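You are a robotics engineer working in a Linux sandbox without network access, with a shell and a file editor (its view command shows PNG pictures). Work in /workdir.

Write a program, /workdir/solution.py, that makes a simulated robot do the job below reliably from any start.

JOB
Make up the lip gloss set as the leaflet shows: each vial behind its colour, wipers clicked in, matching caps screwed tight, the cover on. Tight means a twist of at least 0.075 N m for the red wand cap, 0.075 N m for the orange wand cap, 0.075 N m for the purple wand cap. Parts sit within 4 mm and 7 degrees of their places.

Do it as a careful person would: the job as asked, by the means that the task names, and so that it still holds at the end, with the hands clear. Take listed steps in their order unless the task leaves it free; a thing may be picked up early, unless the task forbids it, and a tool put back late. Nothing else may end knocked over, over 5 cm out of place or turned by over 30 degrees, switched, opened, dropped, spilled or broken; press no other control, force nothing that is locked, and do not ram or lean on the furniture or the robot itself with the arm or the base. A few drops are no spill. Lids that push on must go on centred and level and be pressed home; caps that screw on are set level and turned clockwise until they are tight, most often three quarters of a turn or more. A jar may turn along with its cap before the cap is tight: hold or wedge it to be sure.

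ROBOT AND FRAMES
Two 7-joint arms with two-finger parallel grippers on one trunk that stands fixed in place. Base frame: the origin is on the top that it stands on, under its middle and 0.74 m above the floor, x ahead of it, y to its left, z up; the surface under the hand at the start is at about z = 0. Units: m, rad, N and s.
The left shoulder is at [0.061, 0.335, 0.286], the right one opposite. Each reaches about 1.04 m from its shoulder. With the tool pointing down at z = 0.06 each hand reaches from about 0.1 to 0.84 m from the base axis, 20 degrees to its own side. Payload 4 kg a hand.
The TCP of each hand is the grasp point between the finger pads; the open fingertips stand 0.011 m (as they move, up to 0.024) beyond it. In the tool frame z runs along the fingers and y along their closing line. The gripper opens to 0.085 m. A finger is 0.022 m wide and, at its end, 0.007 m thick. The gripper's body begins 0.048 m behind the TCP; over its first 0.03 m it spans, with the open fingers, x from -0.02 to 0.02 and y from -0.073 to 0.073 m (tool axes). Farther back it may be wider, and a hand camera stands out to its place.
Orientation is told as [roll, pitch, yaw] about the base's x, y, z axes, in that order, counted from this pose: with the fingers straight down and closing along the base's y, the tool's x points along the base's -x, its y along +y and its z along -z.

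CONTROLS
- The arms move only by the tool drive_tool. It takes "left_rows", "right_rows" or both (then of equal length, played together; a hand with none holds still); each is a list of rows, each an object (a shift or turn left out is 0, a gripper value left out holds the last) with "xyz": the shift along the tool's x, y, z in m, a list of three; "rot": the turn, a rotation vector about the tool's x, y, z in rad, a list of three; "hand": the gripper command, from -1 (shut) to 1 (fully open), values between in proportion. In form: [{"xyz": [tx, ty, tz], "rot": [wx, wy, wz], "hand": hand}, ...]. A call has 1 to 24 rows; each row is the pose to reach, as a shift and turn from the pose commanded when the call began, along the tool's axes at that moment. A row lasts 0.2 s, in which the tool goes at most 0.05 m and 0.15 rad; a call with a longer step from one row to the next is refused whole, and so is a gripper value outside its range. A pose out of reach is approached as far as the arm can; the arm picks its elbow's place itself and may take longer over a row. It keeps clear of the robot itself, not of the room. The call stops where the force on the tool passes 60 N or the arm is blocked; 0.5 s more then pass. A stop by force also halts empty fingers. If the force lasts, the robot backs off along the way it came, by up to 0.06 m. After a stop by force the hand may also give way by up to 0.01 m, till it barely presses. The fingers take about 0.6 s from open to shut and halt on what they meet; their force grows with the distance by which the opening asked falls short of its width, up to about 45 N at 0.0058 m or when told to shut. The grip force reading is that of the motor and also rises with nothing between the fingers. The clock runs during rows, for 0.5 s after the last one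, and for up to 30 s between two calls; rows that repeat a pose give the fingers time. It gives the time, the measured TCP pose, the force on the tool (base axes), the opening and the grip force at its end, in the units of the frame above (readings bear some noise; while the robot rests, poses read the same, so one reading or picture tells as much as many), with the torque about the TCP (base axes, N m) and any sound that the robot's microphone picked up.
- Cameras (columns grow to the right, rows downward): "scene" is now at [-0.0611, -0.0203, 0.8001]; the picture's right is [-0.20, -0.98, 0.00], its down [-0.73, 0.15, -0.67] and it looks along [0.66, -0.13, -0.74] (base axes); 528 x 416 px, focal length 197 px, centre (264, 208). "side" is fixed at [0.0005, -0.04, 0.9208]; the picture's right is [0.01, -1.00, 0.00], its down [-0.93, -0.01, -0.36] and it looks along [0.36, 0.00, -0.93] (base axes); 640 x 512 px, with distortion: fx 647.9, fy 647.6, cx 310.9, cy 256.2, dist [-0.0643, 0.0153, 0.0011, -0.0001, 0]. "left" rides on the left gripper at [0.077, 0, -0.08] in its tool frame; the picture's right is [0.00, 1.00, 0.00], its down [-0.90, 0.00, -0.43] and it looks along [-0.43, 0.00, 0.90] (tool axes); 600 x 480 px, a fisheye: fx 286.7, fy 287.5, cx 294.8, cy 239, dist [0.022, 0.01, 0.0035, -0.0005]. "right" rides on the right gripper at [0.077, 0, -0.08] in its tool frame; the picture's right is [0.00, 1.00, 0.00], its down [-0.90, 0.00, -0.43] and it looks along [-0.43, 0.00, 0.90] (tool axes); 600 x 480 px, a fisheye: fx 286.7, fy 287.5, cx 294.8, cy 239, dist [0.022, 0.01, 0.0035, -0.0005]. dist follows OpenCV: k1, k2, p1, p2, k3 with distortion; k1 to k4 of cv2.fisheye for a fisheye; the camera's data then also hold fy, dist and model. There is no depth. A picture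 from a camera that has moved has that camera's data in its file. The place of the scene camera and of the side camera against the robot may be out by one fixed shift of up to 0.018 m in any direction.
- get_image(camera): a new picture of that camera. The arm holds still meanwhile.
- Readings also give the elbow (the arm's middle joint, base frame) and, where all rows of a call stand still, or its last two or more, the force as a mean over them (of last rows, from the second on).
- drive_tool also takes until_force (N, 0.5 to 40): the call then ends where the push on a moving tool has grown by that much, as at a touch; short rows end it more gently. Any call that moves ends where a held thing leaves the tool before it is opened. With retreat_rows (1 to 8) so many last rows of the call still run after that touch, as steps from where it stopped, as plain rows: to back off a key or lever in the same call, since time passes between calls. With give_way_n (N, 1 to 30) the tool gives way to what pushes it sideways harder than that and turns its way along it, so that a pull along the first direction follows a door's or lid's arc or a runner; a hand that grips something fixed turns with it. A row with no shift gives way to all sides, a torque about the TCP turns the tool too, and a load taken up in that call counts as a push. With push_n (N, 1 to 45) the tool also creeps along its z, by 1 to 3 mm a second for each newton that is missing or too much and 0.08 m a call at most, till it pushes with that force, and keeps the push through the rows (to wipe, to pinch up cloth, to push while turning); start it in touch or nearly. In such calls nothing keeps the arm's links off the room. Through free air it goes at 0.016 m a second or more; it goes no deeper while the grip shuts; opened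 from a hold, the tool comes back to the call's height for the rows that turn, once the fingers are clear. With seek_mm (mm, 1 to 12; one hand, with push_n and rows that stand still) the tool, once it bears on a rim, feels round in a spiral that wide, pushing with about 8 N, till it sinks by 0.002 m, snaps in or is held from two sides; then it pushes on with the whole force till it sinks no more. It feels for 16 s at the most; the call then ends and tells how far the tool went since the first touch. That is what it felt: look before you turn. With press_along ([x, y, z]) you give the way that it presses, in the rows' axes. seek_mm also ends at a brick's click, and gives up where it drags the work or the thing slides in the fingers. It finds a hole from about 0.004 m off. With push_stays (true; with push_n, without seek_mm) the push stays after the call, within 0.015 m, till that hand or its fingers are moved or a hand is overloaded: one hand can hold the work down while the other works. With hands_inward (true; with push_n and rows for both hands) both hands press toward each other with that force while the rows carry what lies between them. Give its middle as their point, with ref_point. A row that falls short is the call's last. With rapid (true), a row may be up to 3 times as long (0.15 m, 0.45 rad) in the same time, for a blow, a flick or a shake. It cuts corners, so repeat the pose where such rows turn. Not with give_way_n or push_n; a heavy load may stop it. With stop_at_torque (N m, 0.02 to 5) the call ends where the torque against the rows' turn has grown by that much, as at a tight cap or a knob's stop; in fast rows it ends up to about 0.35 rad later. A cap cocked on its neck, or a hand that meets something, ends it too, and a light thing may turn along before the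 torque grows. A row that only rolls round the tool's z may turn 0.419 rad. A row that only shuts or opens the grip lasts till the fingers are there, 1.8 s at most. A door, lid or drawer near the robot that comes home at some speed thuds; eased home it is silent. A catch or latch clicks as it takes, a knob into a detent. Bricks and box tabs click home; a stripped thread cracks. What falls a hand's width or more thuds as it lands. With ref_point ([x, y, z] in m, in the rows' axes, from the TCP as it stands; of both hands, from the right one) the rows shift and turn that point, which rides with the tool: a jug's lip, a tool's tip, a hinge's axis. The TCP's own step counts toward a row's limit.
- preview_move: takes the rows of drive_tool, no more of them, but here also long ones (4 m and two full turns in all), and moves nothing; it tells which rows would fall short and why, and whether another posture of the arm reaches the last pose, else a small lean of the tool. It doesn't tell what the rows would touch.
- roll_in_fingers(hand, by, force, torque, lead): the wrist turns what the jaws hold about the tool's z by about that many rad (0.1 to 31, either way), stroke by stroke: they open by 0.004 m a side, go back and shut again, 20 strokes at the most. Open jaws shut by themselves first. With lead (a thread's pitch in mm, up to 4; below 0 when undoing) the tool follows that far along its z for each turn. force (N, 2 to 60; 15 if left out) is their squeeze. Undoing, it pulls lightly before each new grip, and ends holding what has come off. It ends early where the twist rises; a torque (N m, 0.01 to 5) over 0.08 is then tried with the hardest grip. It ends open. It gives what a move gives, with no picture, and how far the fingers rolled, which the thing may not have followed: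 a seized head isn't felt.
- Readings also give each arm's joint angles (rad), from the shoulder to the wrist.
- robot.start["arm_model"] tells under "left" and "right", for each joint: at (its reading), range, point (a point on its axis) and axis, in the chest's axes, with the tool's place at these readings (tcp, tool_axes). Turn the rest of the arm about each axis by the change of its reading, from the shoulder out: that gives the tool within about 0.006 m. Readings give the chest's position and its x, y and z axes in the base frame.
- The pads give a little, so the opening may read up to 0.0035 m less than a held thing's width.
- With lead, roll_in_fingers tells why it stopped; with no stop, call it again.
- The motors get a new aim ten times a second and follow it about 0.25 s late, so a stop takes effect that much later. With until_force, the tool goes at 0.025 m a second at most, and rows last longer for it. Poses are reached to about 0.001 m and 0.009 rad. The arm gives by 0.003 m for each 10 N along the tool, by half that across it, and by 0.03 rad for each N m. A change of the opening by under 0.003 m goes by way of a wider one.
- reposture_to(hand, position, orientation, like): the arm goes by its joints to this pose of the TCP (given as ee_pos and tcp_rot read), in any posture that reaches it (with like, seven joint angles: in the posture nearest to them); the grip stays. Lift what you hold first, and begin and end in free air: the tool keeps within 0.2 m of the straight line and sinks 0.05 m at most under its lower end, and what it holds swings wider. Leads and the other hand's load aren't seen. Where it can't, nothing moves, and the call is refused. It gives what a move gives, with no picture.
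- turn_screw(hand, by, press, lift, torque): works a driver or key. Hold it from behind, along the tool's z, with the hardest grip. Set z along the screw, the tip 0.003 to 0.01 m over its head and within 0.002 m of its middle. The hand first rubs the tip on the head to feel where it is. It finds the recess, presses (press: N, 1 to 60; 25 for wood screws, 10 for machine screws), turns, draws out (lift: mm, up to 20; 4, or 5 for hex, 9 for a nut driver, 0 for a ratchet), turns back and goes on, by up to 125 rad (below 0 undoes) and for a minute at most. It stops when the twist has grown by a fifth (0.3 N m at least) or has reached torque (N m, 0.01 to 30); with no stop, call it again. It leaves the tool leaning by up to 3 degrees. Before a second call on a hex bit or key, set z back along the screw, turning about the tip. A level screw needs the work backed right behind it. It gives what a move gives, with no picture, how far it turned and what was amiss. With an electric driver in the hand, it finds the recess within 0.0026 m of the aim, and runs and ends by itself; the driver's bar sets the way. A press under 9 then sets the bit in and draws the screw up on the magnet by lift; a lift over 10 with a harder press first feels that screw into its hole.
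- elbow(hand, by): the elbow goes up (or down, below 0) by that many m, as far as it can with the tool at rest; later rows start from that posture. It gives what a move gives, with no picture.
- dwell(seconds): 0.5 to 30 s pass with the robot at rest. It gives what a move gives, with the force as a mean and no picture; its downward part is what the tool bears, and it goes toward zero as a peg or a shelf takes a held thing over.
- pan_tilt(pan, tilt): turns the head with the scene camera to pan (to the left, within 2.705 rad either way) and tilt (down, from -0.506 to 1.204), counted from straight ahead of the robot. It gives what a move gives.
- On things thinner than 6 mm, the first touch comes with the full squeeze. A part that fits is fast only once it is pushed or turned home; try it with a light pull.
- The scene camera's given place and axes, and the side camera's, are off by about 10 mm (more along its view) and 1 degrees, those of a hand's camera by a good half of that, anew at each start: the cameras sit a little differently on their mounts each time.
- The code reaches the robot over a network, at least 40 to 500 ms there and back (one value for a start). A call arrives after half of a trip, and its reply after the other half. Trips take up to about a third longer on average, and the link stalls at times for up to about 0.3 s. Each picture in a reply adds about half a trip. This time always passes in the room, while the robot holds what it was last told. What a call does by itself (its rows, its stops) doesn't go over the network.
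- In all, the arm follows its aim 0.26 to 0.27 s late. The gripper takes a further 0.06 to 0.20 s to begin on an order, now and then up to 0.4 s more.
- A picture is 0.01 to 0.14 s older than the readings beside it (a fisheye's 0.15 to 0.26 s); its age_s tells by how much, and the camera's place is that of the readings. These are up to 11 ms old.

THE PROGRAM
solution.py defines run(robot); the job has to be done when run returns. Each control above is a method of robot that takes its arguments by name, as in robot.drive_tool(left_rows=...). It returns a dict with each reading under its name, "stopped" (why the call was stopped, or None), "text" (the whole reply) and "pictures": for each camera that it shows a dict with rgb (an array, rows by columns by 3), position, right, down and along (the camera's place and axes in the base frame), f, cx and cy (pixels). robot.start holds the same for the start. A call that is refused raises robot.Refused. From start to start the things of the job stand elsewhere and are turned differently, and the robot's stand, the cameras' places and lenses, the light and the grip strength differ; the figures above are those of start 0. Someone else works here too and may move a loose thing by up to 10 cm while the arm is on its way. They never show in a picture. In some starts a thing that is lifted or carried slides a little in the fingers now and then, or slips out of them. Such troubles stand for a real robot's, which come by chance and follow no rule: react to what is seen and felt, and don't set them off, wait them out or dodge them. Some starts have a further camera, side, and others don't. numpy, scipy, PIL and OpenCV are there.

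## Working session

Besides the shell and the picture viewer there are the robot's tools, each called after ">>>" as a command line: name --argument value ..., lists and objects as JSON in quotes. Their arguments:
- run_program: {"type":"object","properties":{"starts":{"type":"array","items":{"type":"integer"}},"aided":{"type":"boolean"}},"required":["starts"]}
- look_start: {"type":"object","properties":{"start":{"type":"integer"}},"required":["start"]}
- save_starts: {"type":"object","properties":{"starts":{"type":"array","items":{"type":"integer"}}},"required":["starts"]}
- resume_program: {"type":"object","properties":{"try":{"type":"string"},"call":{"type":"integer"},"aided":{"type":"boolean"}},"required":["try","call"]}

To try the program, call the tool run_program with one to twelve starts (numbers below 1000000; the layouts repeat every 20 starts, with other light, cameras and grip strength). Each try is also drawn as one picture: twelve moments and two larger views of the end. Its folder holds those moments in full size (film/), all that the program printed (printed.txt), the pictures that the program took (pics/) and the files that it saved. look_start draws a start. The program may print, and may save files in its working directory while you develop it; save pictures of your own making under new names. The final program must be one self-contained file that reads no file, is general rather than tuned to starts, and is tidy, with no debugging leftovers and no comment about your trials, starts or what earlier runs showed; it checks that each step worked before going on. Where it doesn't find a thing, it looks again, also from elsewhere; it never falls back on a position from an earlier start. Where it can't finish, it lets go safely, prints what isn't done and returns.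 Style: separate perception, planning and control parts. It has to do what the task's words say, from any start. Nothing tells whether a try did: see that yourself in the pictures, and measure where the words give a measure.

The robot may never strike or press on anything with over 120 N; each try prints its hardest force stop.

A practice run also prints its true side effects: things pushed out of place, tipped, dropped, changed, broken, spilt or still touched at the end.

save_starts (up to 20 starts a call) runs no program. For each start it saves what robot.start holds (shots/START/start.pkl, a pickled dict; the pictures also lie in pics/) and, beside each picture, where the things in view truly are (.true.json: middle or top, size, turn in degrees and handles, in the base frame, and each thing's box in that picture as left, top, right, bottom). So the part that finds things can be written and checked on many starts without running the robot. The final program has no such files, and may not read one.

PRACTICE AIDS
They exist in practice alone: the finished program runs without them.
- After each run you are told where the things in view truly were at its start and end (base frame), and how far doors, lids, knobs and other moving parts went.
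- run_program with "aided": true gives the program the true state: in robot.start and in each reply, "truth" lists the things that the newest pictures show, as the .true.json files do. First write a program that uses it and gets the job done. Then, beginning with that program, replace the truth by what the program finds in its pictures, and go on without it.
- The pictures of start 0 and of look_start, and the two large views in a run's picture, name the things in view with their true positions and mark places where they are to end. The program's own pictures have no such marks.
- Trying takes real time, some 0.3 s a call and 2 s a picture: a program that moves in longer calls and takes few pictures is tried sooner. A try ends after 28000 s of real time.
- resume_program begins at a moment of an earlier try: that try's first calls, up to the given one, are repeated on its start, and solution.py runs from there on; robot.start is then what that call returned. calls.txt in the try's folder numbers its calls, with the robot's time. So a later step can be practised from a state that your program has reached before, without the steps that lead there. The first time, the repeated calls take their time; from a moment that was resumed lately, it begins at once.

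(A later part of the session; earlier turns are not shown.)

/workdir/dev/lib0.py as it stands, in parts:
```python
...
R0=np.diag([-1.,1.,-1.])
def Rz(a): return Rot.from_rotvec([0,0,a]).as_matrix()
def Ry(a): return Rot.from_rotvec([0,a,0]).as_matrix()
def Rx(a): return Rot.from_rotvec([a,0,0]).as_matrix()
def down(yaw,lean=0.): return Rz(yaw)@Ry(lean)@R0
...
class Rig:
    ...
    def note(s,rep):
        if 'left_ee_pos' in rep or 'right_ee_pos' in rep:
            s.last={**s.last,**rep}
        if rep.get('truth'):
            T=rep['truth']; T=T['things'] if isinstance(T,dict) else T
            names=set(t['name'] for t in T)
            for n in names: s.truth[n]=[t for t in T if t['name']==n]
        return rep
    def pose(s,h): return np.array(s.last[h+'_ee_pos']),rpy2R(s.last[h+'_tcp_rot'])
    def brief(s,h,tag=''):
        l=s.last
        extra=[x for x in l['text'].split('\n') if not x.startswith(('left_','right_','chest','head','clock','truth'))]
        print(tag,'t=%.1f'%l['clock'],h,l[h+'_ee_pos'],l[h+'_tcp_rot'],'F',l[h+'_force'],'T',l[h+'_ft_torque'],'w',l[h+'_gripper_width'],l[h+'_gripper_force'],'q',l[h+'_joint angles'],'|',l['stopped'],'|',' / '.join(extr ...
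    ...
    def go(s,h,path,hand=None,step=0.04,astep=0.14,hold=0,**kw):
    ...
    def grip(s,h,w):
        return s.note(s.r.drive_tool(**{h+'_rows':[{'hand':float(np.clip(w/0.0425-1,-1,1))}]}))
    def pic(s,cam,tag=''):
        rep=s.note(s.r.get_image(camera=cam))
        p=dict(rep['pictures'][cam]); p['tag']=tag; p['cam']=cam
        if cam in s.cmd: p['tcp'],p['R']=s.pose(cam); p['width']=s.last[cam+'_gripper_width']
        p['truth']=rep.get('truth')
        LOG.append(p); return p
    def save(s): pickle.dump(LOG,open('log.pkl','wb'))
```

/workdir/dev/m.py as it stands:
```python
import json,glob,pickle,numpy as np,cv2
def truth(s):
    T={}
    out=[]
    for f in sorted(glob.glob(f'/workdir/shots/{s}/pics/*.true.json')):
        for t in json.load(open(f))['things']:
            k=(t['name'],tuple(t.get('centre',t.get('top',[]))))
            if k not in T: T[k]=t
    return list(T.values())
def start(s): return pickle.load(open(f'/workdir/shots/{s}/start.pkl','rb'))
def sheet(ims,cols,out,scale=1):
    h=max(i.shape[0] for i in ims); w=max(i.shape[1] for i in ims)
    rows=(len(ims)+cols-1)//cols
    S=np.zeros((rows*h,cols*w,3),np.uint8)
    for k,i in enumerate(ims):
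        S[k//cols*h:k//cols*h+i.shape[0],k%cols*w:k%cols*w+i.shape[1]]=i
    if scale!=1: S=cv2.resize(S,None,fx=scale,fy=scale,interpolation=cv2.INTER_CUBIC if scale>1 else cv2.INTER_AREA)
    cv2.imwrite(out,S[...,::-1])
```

```bash
cd /workdir/runs/002_start0; ls . pics film; head -c 7000 printed.txt; cat calls.txt | head -20 | cut -c1-200
```

```text
.:
calls.txt
film
film.png
log.pkl
pics
printed.txt
solution.py

film:
00_0s.png
01_6s.png
02_6s.png
03_16s.png
04_16s.png
05_24s.png
06_24s.png
07_30s.png
08_30s.png
09_35s.png
10_35s.png
11_39s.png

pics:
000_left.json
000_left.png
000_right.json
000_right.png
000_scene.json
000_scene.png
000_side.json
000_side.png
002_left.json
002_left.png
007_left.json
007_left.png
009_left.json
009_left.png
012_left.json
012_left.png
014_left.json
014_left.png
016_left.json
016_left.png
020_left.json
020_left.png
022_left.json
022_left.png
027_left.json
027_left.png
030_left.json
030_left.png
032_left.json
032_left.png
035_right.json
035_right.png
038_right.json
038_right.png
040_right.json
040_right.png
/workdir/runs/002_start0 3.13.15 (main, Aug  5 2026, 12:25:43) [GCC 15.3.0] 2
['stopped', 'text', 'clock', 'left_ee_pos', 'left_tcp_rot', 'left_force', 'left_ft_torque', 'left_gripper_width', 'left_gripper_force', 'left_joint angles', 'left_elbow', 'right_ee_pos', 'right_tcp_rot', 'right_force', 'right_ft_torque', 'right_gripper_width', 'right_gripper_force', 'right_joint angles', 'right_elbow', 'chest position', 'chest axes', 'head pan, tilt', 'truth', 'pictures', 'arm_model'] <class 'list'>
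clock: 1.0
left_ee_pos: [0.382, 0.0975, 0.2518]
left_tcp_rot: [0.0, -0.003, 0.0]
left_force: [0.4, -0.2, -0.3]
left_ft_torque: [0.01, 0.0, -0.01]
left_gripper_width: 0.0851
left_gripper_force: 0.1
left_joint angles: [0.223, 0.312, -0.527, 1.721, 0.173, 1.152, 2.342]
left_elbow: [0.182, 0.3081, 0.6884]
right_ee_pos: [0.4326, -0.3291, 0.2508]
right_tcp_rot: [0.002, 0.0, 0.0]
right_force: [0.5, 0.7, -0.6]
right_ft_torque: [0.01, -0.03, 0.02]
right_gripper_width: 0.0852
right_gripper_force: 0.1
right_joint angles: [-0.909, 0.784, -1.634, 1.778, 0.785, 1.466, 2.29]
right_elbow: [0.2271, -0.5672, 0.5884]
left joints allow a turn about the tool's z of: [1.745, -5.76]
chest position: [0.0001, -0.0001, 0.2858]
chest axes: [[1.0, 0.0, 0.0], [0.0, 1.0, 0.0], [0.0, 0.0, 1.0]]
head pan, tilt: [-0.202, 0.838] ['stopped', 'text', 'clock', 'left_ee_pos', 'left_tcp_rot', 'left_force', 'left_ft_torque', 'left_gripper_width', 'left_gripper_force', 'left_joint angles', 'left_elbow', 'right_ee_pos', 'right_tcp_rot', 'right_force', 'right_ft_torque', 'right_gripper_width', 'right_gripper_force', 'right_joint angles', 'right_elbow', "left joints allow a turn about the tool's z of", 'chest position', 'chest axes', 'head pan, tilt', 'truth', 'pictures'] []
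taken ['stopped', 'text', 'taken', 'truth', 'pictures']
{'stopped': None, 'text': 'left hand would fall short: row 1, 2 (row 1: joint 4 at its end (1 is at the shoulder); short by 0.068 m and 0.0 rad; no clear posture reaches the last pose from here)', 'left hand would fall short': 'row 1, 2 (row 1: joint 4 at its end (1 is at the shoulder); short by 0.068 m and 0.0 rad; no clear posture reaches the last pose from here)', 'truth': [{'name': 'gloss stand', 'centre': [0.431, 0.026, 0.015], 'size': [0.138, 0.05, 0.03], 'yaw': 143.0, 'tilt': 0, 'foot_top_z': [0.0, 0.03]}, {'name': 'red gloss vial', 'centre': [0.429, 0.255, 0.044], 'size': [0.022, 0.022, 0.07], 'yaw': -86.0, 'tilt': 0, 'foot_top_z': [0.009, 0.079]}, {'name': 'orange gloss vial', 'centre': [0.433, 0.2, 0.044], 'size': [0.022, 0.022, 0.07], 'yaw': -86.0, 'tilt': 0, 'foot_top_z': [0.009, 0.079]}, {'name': 'purple gloss vial', 'centre': [0.425, 0.31, 0.044], 'size': [0.022, 0.022, 0.07], 'yaw': -86.0, 'tilt': 0, 'foot_top_z': [0.009, 0.079]}, {'name': 'clear cover', 'centre': [0.409, -0.249, 0.058], 'size': [0.13, 0.042, 0.098], 'yaw': -116.0, 'tilt': 0, 'foot_top_z': [0.009, 0.107]}, {'name': 'white wiper', 'centre': [0.344, 0.305, 0.017], 'size': [0.014, 0.014, 0.015], 'yaw': 153.0, 'tilt': 0, 'foot_top_z': [0.009, 0.024]}, {'name': 'red wand cap', 'centre': [0.3, -0.257, 0.055], 'size': [0.022, 0.022, 0.081], 'yaw': -116.0, 'tilt': 0, 'foot_top_z': [0.014, 0.095]}, {'name': 'white wiper', 'centre': [0.348, 0.245, 0.017], 'size': [0.014, 0.014, 0.015], 'yaw': -131.0, 'tilt': 0, 'foot_top_z': [0.009, 0.024]}, {'name': 'orange wand cap', 'centre': [0.338, -0.135, 0.054], 'size': [0.022, 0.022, 0.081], 'yaw': -26.0, 'tilt': 2, 'foot_top_z': [0.013, 0.095]}, {'name': 'white wiper', 'centre': [0.356, 0.206, 0.017],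 'size': [0.014, 0.014, 0.015], 'yaw': -143.0, 'tilt': 0, 'foot_top_z': [0.009, 0.024]}, {'name': 'purple wand cap', 'centre': [0.324, -0.207, 0.055], 'size': [0.022, 0.022, 0.081], 'yaw': -116.0, 'tilt': 0, 'foot_top_z': [0.014, 0.095]}, {'name': 'wand board', 'centre': [0.364, -0.227, 0.032], 'size': [0.2, 0.18, 0.064], 'yaw': -116.0, 'tilt': 0, 'foot_top_z': [0.0, 0.064]}, {'name': 'vial board', 'centre': [0.394, 0.252, 0.009], 'size': [0.2, 0.16, 0.018], 'yaw': -86.0, 'tilt': 0, 'foot_top_z': [0.0, 0.018]}, {'name': 'gloss set leaflet', 'centre': [0.618, 0.02, 0.133], 'size': [0.42, 0.193, 0.265], 'yaw': -90.0, 'tilt': 0, 'foot_top_z': [0.0, 0.265]}], 'pictures': {}}
{'stopped': None, 'text': 'left hand would fall short: row 2 (row 2: joint 6, 7 at its end (1 is at the shoulder); short by 0.002 m and 1.204 rad; another posture of the arm reaches the last pose)', 'left hand would fall short': 'row 2 (row 2: joint 6, 7 at its end (1 is at the shoulder); short by 0.002 m and 1.204 rad; another posture of the arm reaches the last pose)', 'truth': [{'name': 'gloss stand', 'centre': [0.431, 0.026, 0.015], 'size': [0.138, 0.05, 0.03], 'yaw': 143.0, 'tilt': 0, 'foot_top_z': [0.0, 0.03]}, {'name': 'red gloss vial', 'centre': [0.429, 0.255, 0.044], 'size': [0.022, 0.022, 0.07], 'yaw': -86.0, 'tilt': 0, 'foot_top_z': [0.009, 0.079]}, {'name': 'orange gloss vial', 'centre': [0.433, 0.2, 0.044], 'size': [0.022, 0.022, 0.07], 'yaw': -86.0, 'tilt': 0, 'foot_top_z': [0.009, 0.079]}, {'name': 'purple gloss vial', 'centre': [0.425, 0.31, 0.044], 'size': [0.022, 0.022, 0.07], 'yaw': -86.0, 'tilt': 0, 'foot_top_z': [0.009, 0.079]}, {'name': 'clear cover', 'centre': [0.409, -0.249, 0.058], 'size': [0.13, 0.042, 0.098], 'yaw': -116.0, 'tilt': 0, 'foot_top_z': [0.009, 0.107]}, {'name': 'white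 wiper', 'centre': [0.344, 0.305, 0.017], 'size': [0.014, 0.014, 0.015], 'yaw': 153.0, 'tilt': 0, 'foot_top_z': [0.009, 0.024]}, {'name': 'red wand cap', 'centre': [0.3, -0.257, 0.055], 'size': [0.022, 0.022, 0.081], 'yaw': -116.0, 'tilt': 0, 'foot_top_z': [0.014, 0.095]}, {'name': 'white wiper', 'centre': [0.348, 0.245, 0.017], 'size': [0.014, 0.014, 0.015], 'yaw': -131.0, 'tilt': 0, 'foot_top_z': [0.009, 0.024]}, {'name': 'orange wand cap', 'centre': [0.338, -0.135, 0.054], 'size': [0.022, 0.022, 0.081], 'yaw': -26.0, 'tilt': 2, 'foot_top_z': [0.013, 0.095]}, {'name': 'white wiper', 'centre': [0.356, 0.206, 0.017], 'size': [0.014, 0.014, 0.015], 'yaw': -143.0, 'tilt': 0, 'foot_top_z': [0.009, 0.024]}, {'name': 'purple wand cap', 'centre': [0.324, -0.207, 0.055], 'size': [0.022, 0.022, 0.081], 'yaw': -116.0, 'tilt': 0, 'foot_top_z': [0.014, 0.095]}, {'name': 'wand board', 'centre': [0.364, -0.227, 0.032], 'size': [0.2, 0.18, 0.064], 'yaw': -116.0, 'tilt': 0, 'foot_top_z': [0.0, 0.064]}, {'name': 'vial board', 'centre': [0.394, 0.252, 0.009], 'size': [0.2, 0.16, 0.018], 'yaw': -86.0, 'tilt': 0, 'foot_top_z': [0.0, 0.018]}, {'name': 'gloss set leaflet', 'centre': [0.618, 0.02, 0.133], 'size': [0.42, 0.193, 0.265], 'yaw': -90.0, 'tilt': 0, 'foot_top_z': [0.0, 0.265]}], 'pictures': {}}
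{'stopped': None, 'text': 'every row is in reach', 'every row is in reach': '', 'truth': [{'name': 'gloss stand', 'centre': [0.431, 0.026, 0.015], 'size': [0.138, 0.05, 0.03], 'yaw': 143.0, 'tilt': 0, 'foot_top_z': [0.0, 0.03]}, {'name': 'red gloss vial', 'centre': [0.429, 0.255, 0.044], 'size': [0.022, 0.022, 0.07], 'yaw': -86.0, 'tilt': 01 1.0 s drive_tool
2 1.1 s get_image
3 1.2 s preview_move
4 1.3 s preview_move
5 1.4 s preview_move
6 2.8 s drive_tool
7 2.9 s get_image
8 4.8 s drive_tool
9 4.9 s get_image
10 6.5 s drive_tool
11 6.5 s get_image
12 9.3 s drive_tool
13 9.4 s get_image
14 10.4 s drive_tool
15 10.5 s get_image
16 16.0 s drive_tool
17 17.2 s drive_tool
18 17.2 s get_image
19 18.5 s drive_tool
20 18.6 s get_image
```

```bash
cd /workdir/dev; cat >> m.py <<'E'
def log(r):
    return pickle.load(open(glob.glob(f'/workdir/runs/{r:03d}_*/log.pkl')[0],'rb'))
E
python3 -c "
from m import *
L=log(2)
f=lambda p:p['rgb'][::-1,::-1][120:]
sheet([f(p) for p in L[:6]],2,'../view/a.png',1.5)
sheet([f(p) for p in L[6:12]],2,'../view/b.png',1.5)
"
```

```text
(no output)
```

View /workdir/view/a.png

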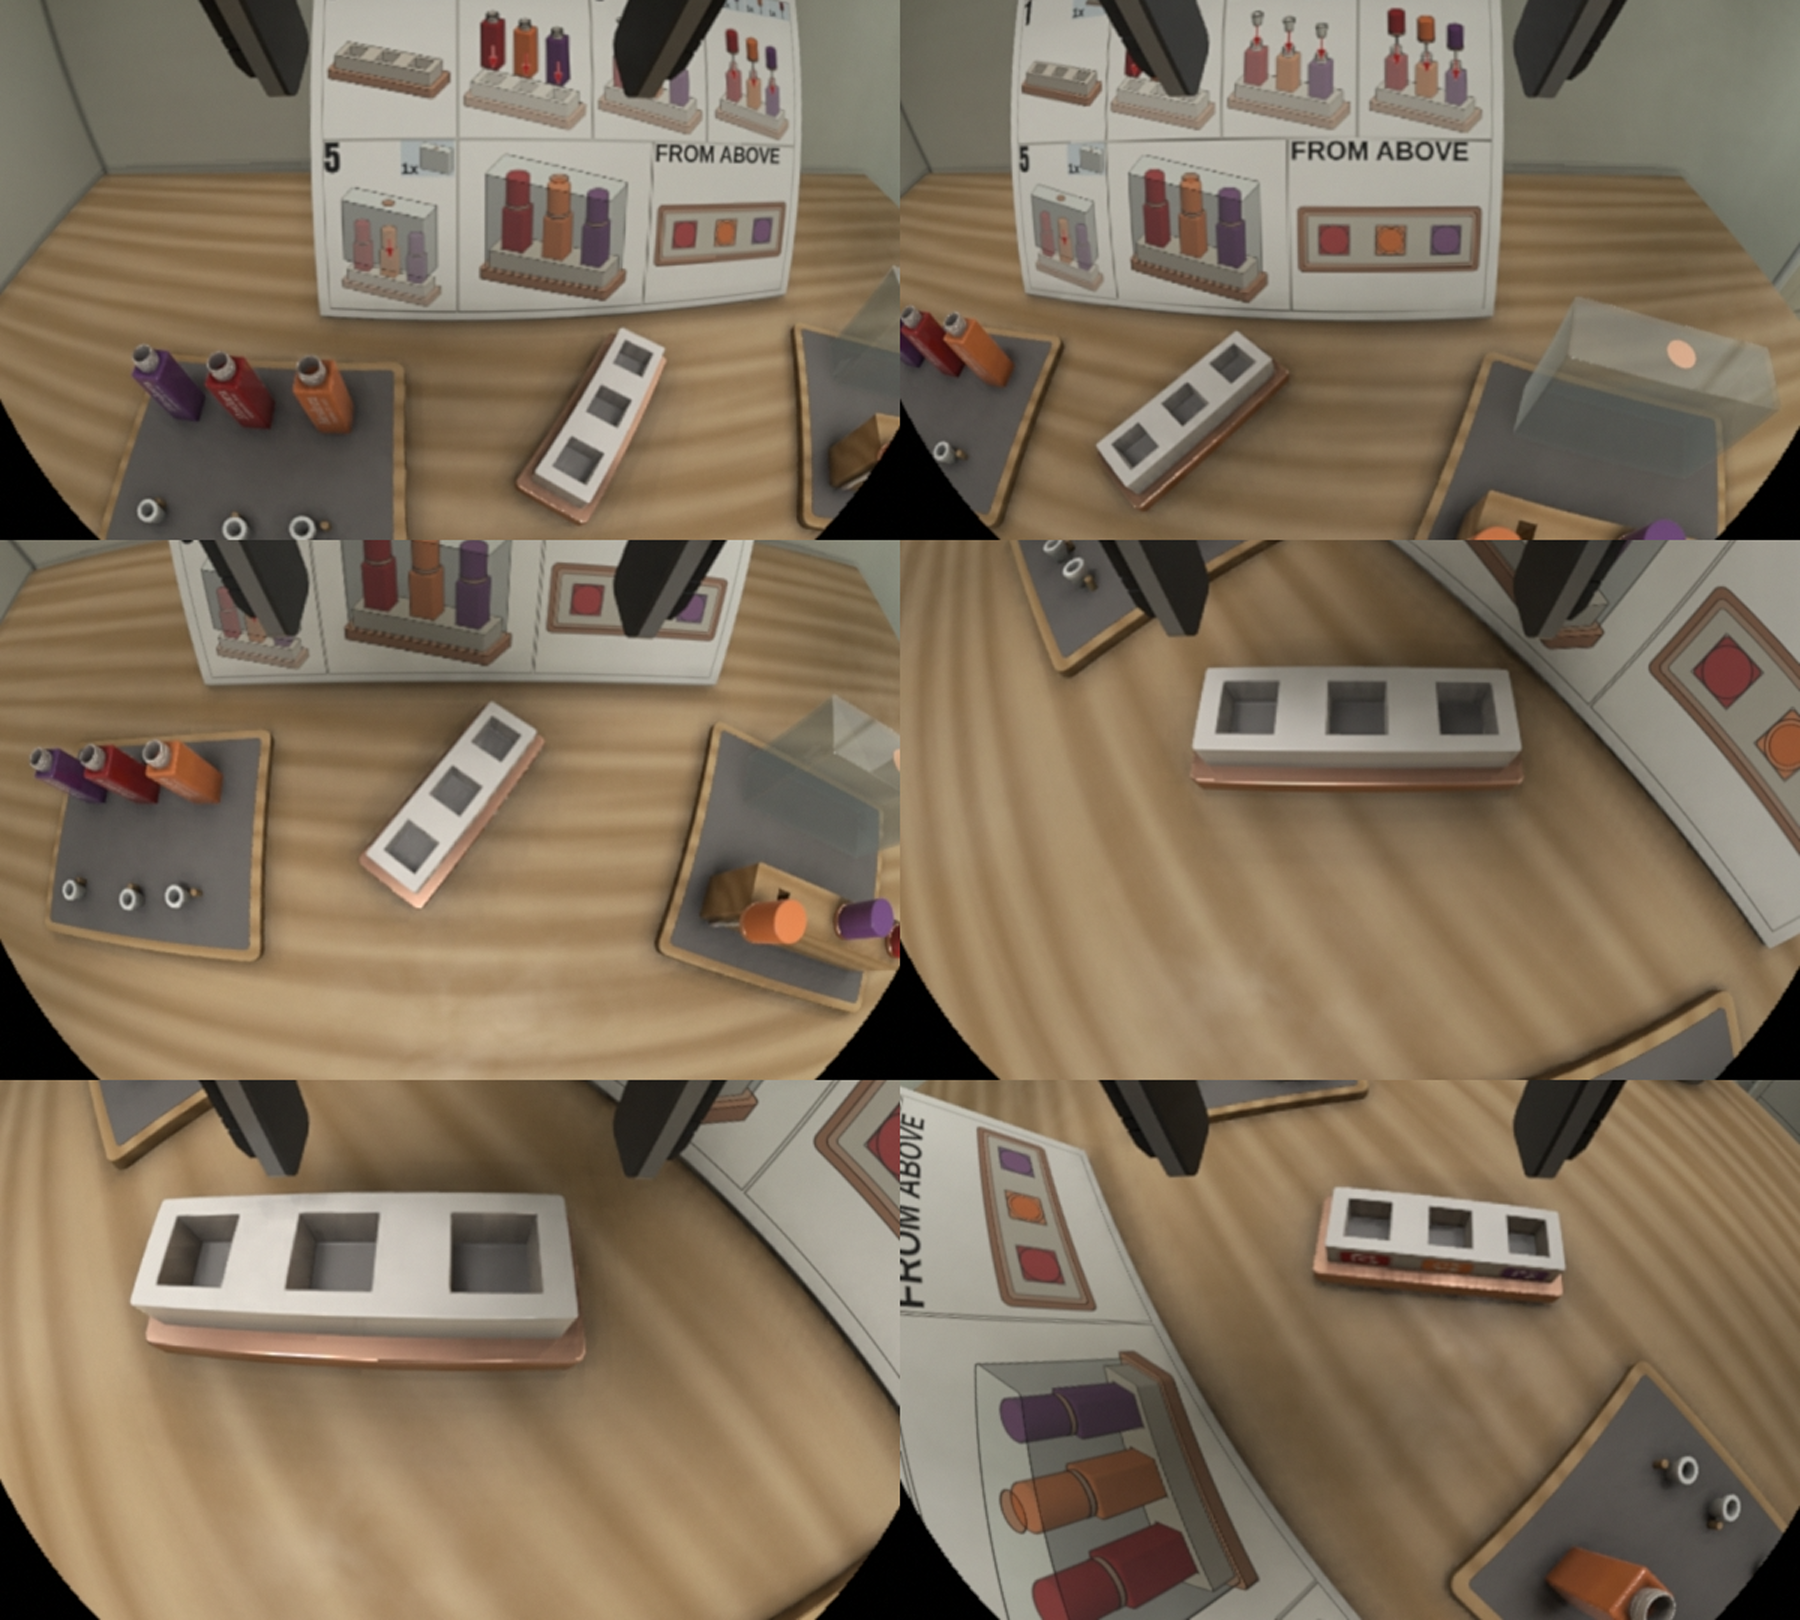

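View /workdir/view/b.png

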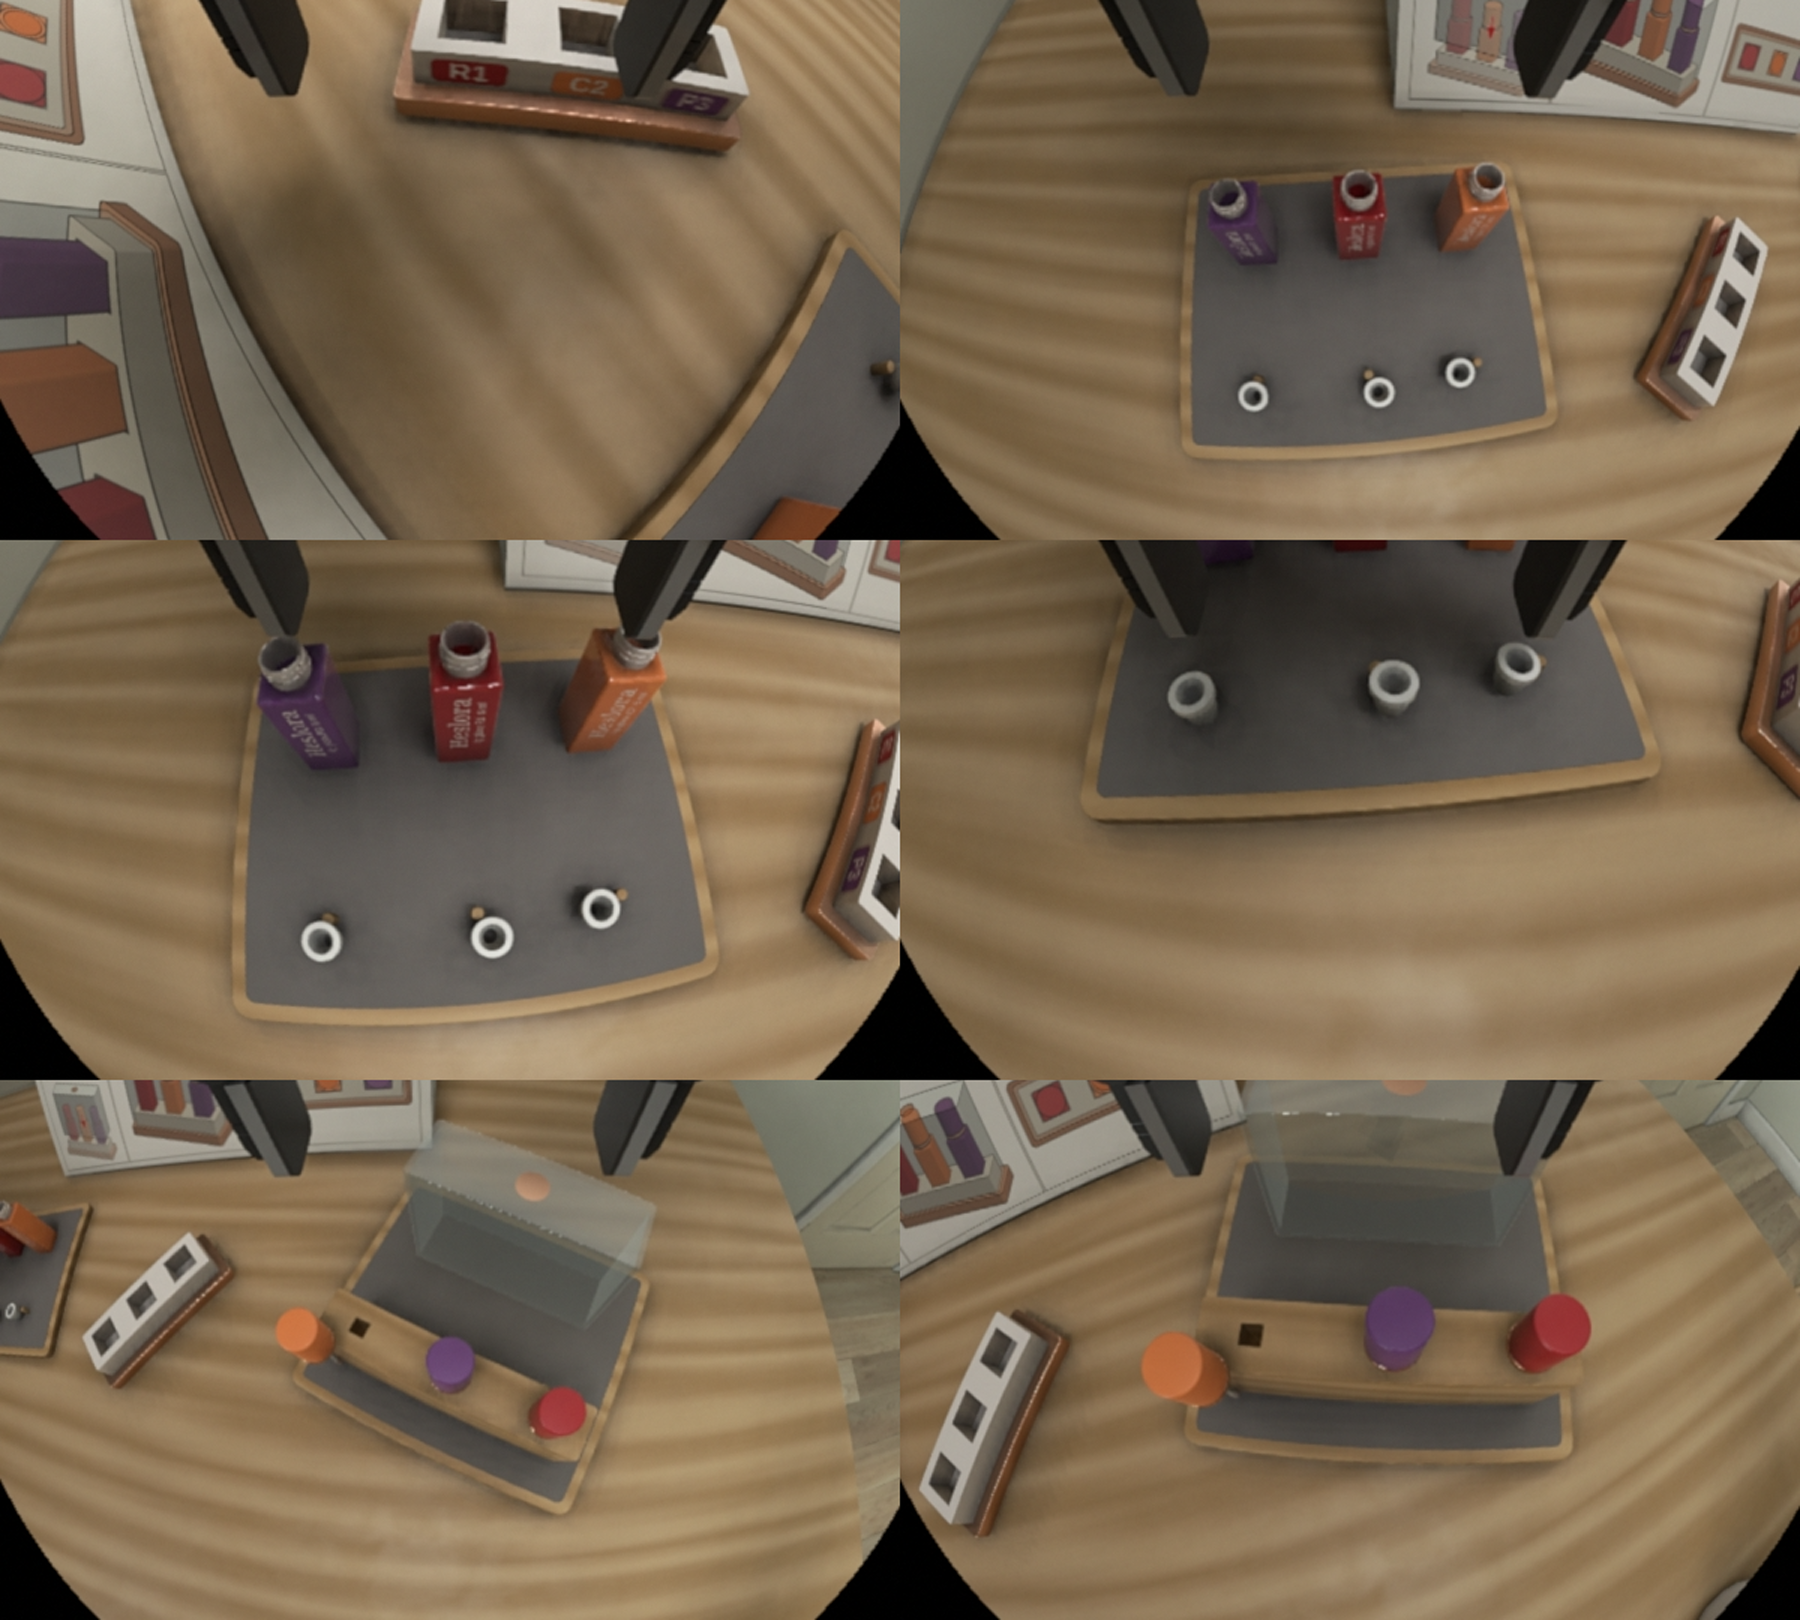

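```bash
cd /workdir/dev; python3 -c "
from m import *
sheet([start(s)['pictures']['left' if s%2 else 'right']['rgb'][::-1,::-1][120:] for s in range(20)],4,'../view/a.png',0.75)
"
```

```text
(no output)
```

View /workdir/view/a.png

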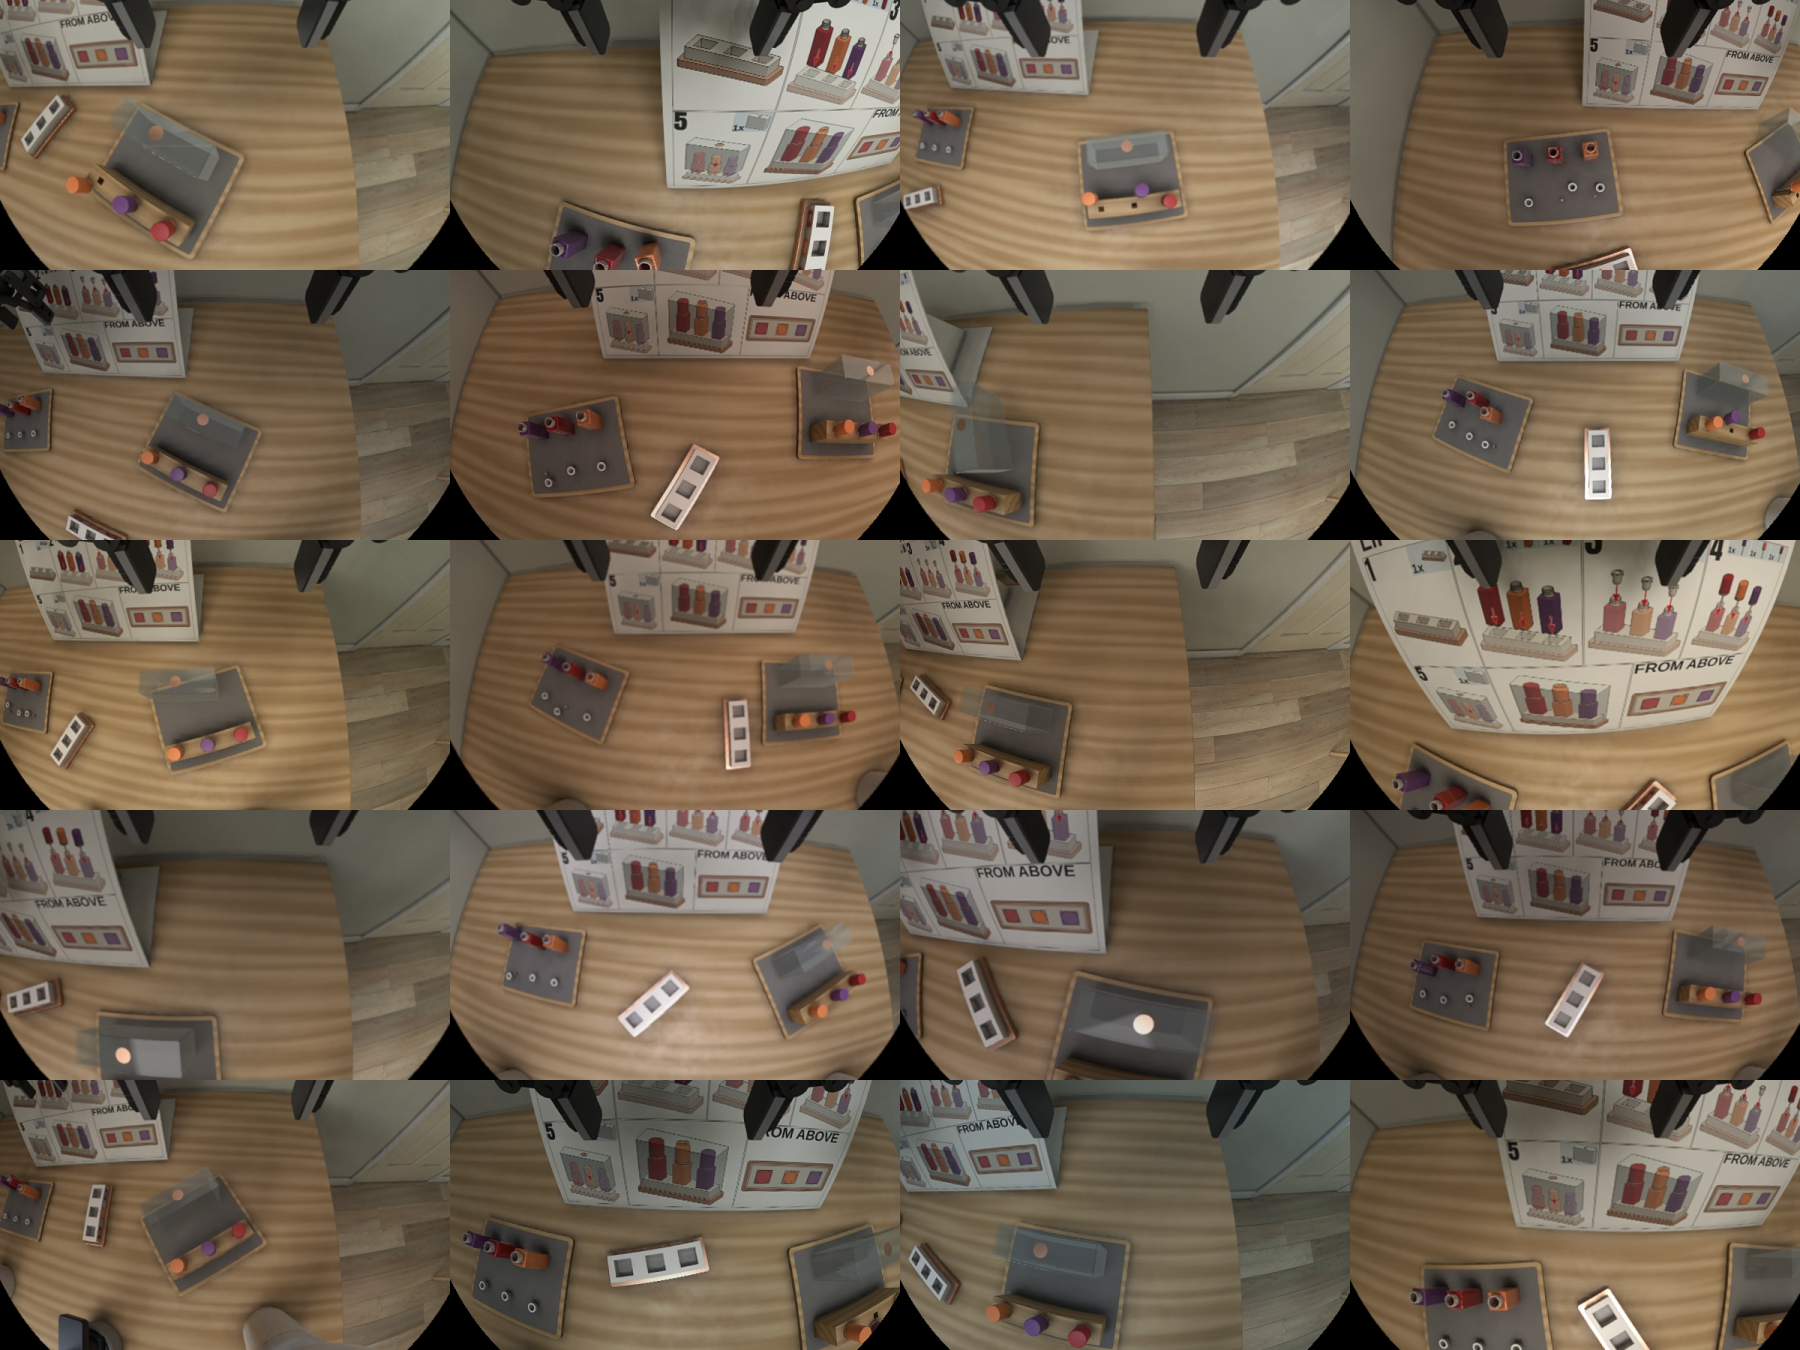

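```bash
cd /workdir/dev; cat > e2.py <<'E'
def run(robot):
    g=Rig(robot)
    def shot(h,p,R,tag,via=()):
        g.go(h,list(via)+[(p,R)],hold=4); g.brief(h,tag); g.pic(h,tag)
    def aim(c,R,d,off=0.02):
        # camera looks at c from distance d
        return np.array(c)-R@(np.array([0.077,0,-0.08])+d*np.array([-0.3,0,0.954]))
    g.go('right',[([0.33,-0.35,0.3],down(0))])
    g.go('left',[([0.35,0.3,0.3],down(0))])
    g.pic('scene','scene')
    for h,sg in (('left',1),('right',-1)):
        shot(h,[0.33,0.3*sg,0.28],down(0),'over')
        shot(h,[0.33,0.08*sg+0.04,0.28],down(0),'over')
        for yaw,lean,roll,d in [(0,0,0,.24),(0,0,0,.17),(0,-.3,0,.2),(0,.4,0,.2),(0,0.1,.35,.2),(0,0.1,-.35,.2),(.8,0,0,.2),(1.6,0,0,.2),(1.6,.35,0,.2),(2.4,0,0,.2),(3.1,0,0,.2),(1.5,0,0,.3),(0,0,0,.3)]:
            c=np.array(g.truth['gloss stand'][0]['centre']); c[2]=.03
            R=Rz(yaw*sg)@Ry(lean)@Rx(roll)@R0
            shot(h,aim(c,R,d),R,'stand')
        # fine positioning test
        T=np.array([c[0],c[1],0.12])
        g.go(h,[(T,down(0))],hold=3)
        for i in range(5):
            p,R=g.pose(h); print('err',np.round((p-T)*1000,1),np.round(Rot.from_matrix(R@down(0).T).as_rotvec(),4))
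            pc,Rc=g.cmd[h]
            g.go(h,[(pc+T-p,down(0)@R.T@Rc)],hold=2)
        for d in [(.0003,0,0)]*4+[(-.0003,0,0)]*4+[(0,.0003,0)]*4+[(0,0,-.004)]*4:
            pc,Rc=g.cmd[h]; g.go(h,[(pc+d,Rc)],hold=2); p,R=g.pose(h)
            print('step',np.round((g.cmd[h][0]-T)*1000,1),np.round((p-T)*1000,1),np.round(Rot.from_matrix(R@down(0).T).as_rotvec(),4))
        g.go(h,[(T+[0,0,.1],down(0))])
        names=['red gloss vial','white wiper'] if h=='left' else ['purple wand cap','clear cover']
        for n in names:
            t=g.truth[n][len(g.truth[n])//2]; c=np.array(t['centre']); c[2]=t['foot_top_z'][1]
            for yaw,lean,d in [(0,0,.2),(0,0.3,.16),(1.57,0.,.16),(3.1,0,.16),(1.5,0,.22),(0,0,.22)]:
                R=Rz(yaw*sg)@Ry(lean)@R0
                shot(h,aim(c,R,d+(0.04 if 'wiper' in n else 0)),R,n)
        g.go(h,[([0.35,0.38*sg,0.3],down(0))])
        for w in (0.06,0.04,0.022,0.014,0.0):
            g.grip(h,w); g.note(robot.dwell(seconds=0.5)); g.brief(h,'w'); g.pic(h,'fingers')
        g.grip(h,0.085)
    g.save()
E
cat lib0.py e2.py > ../solution.py
```

```text
(no output)
```

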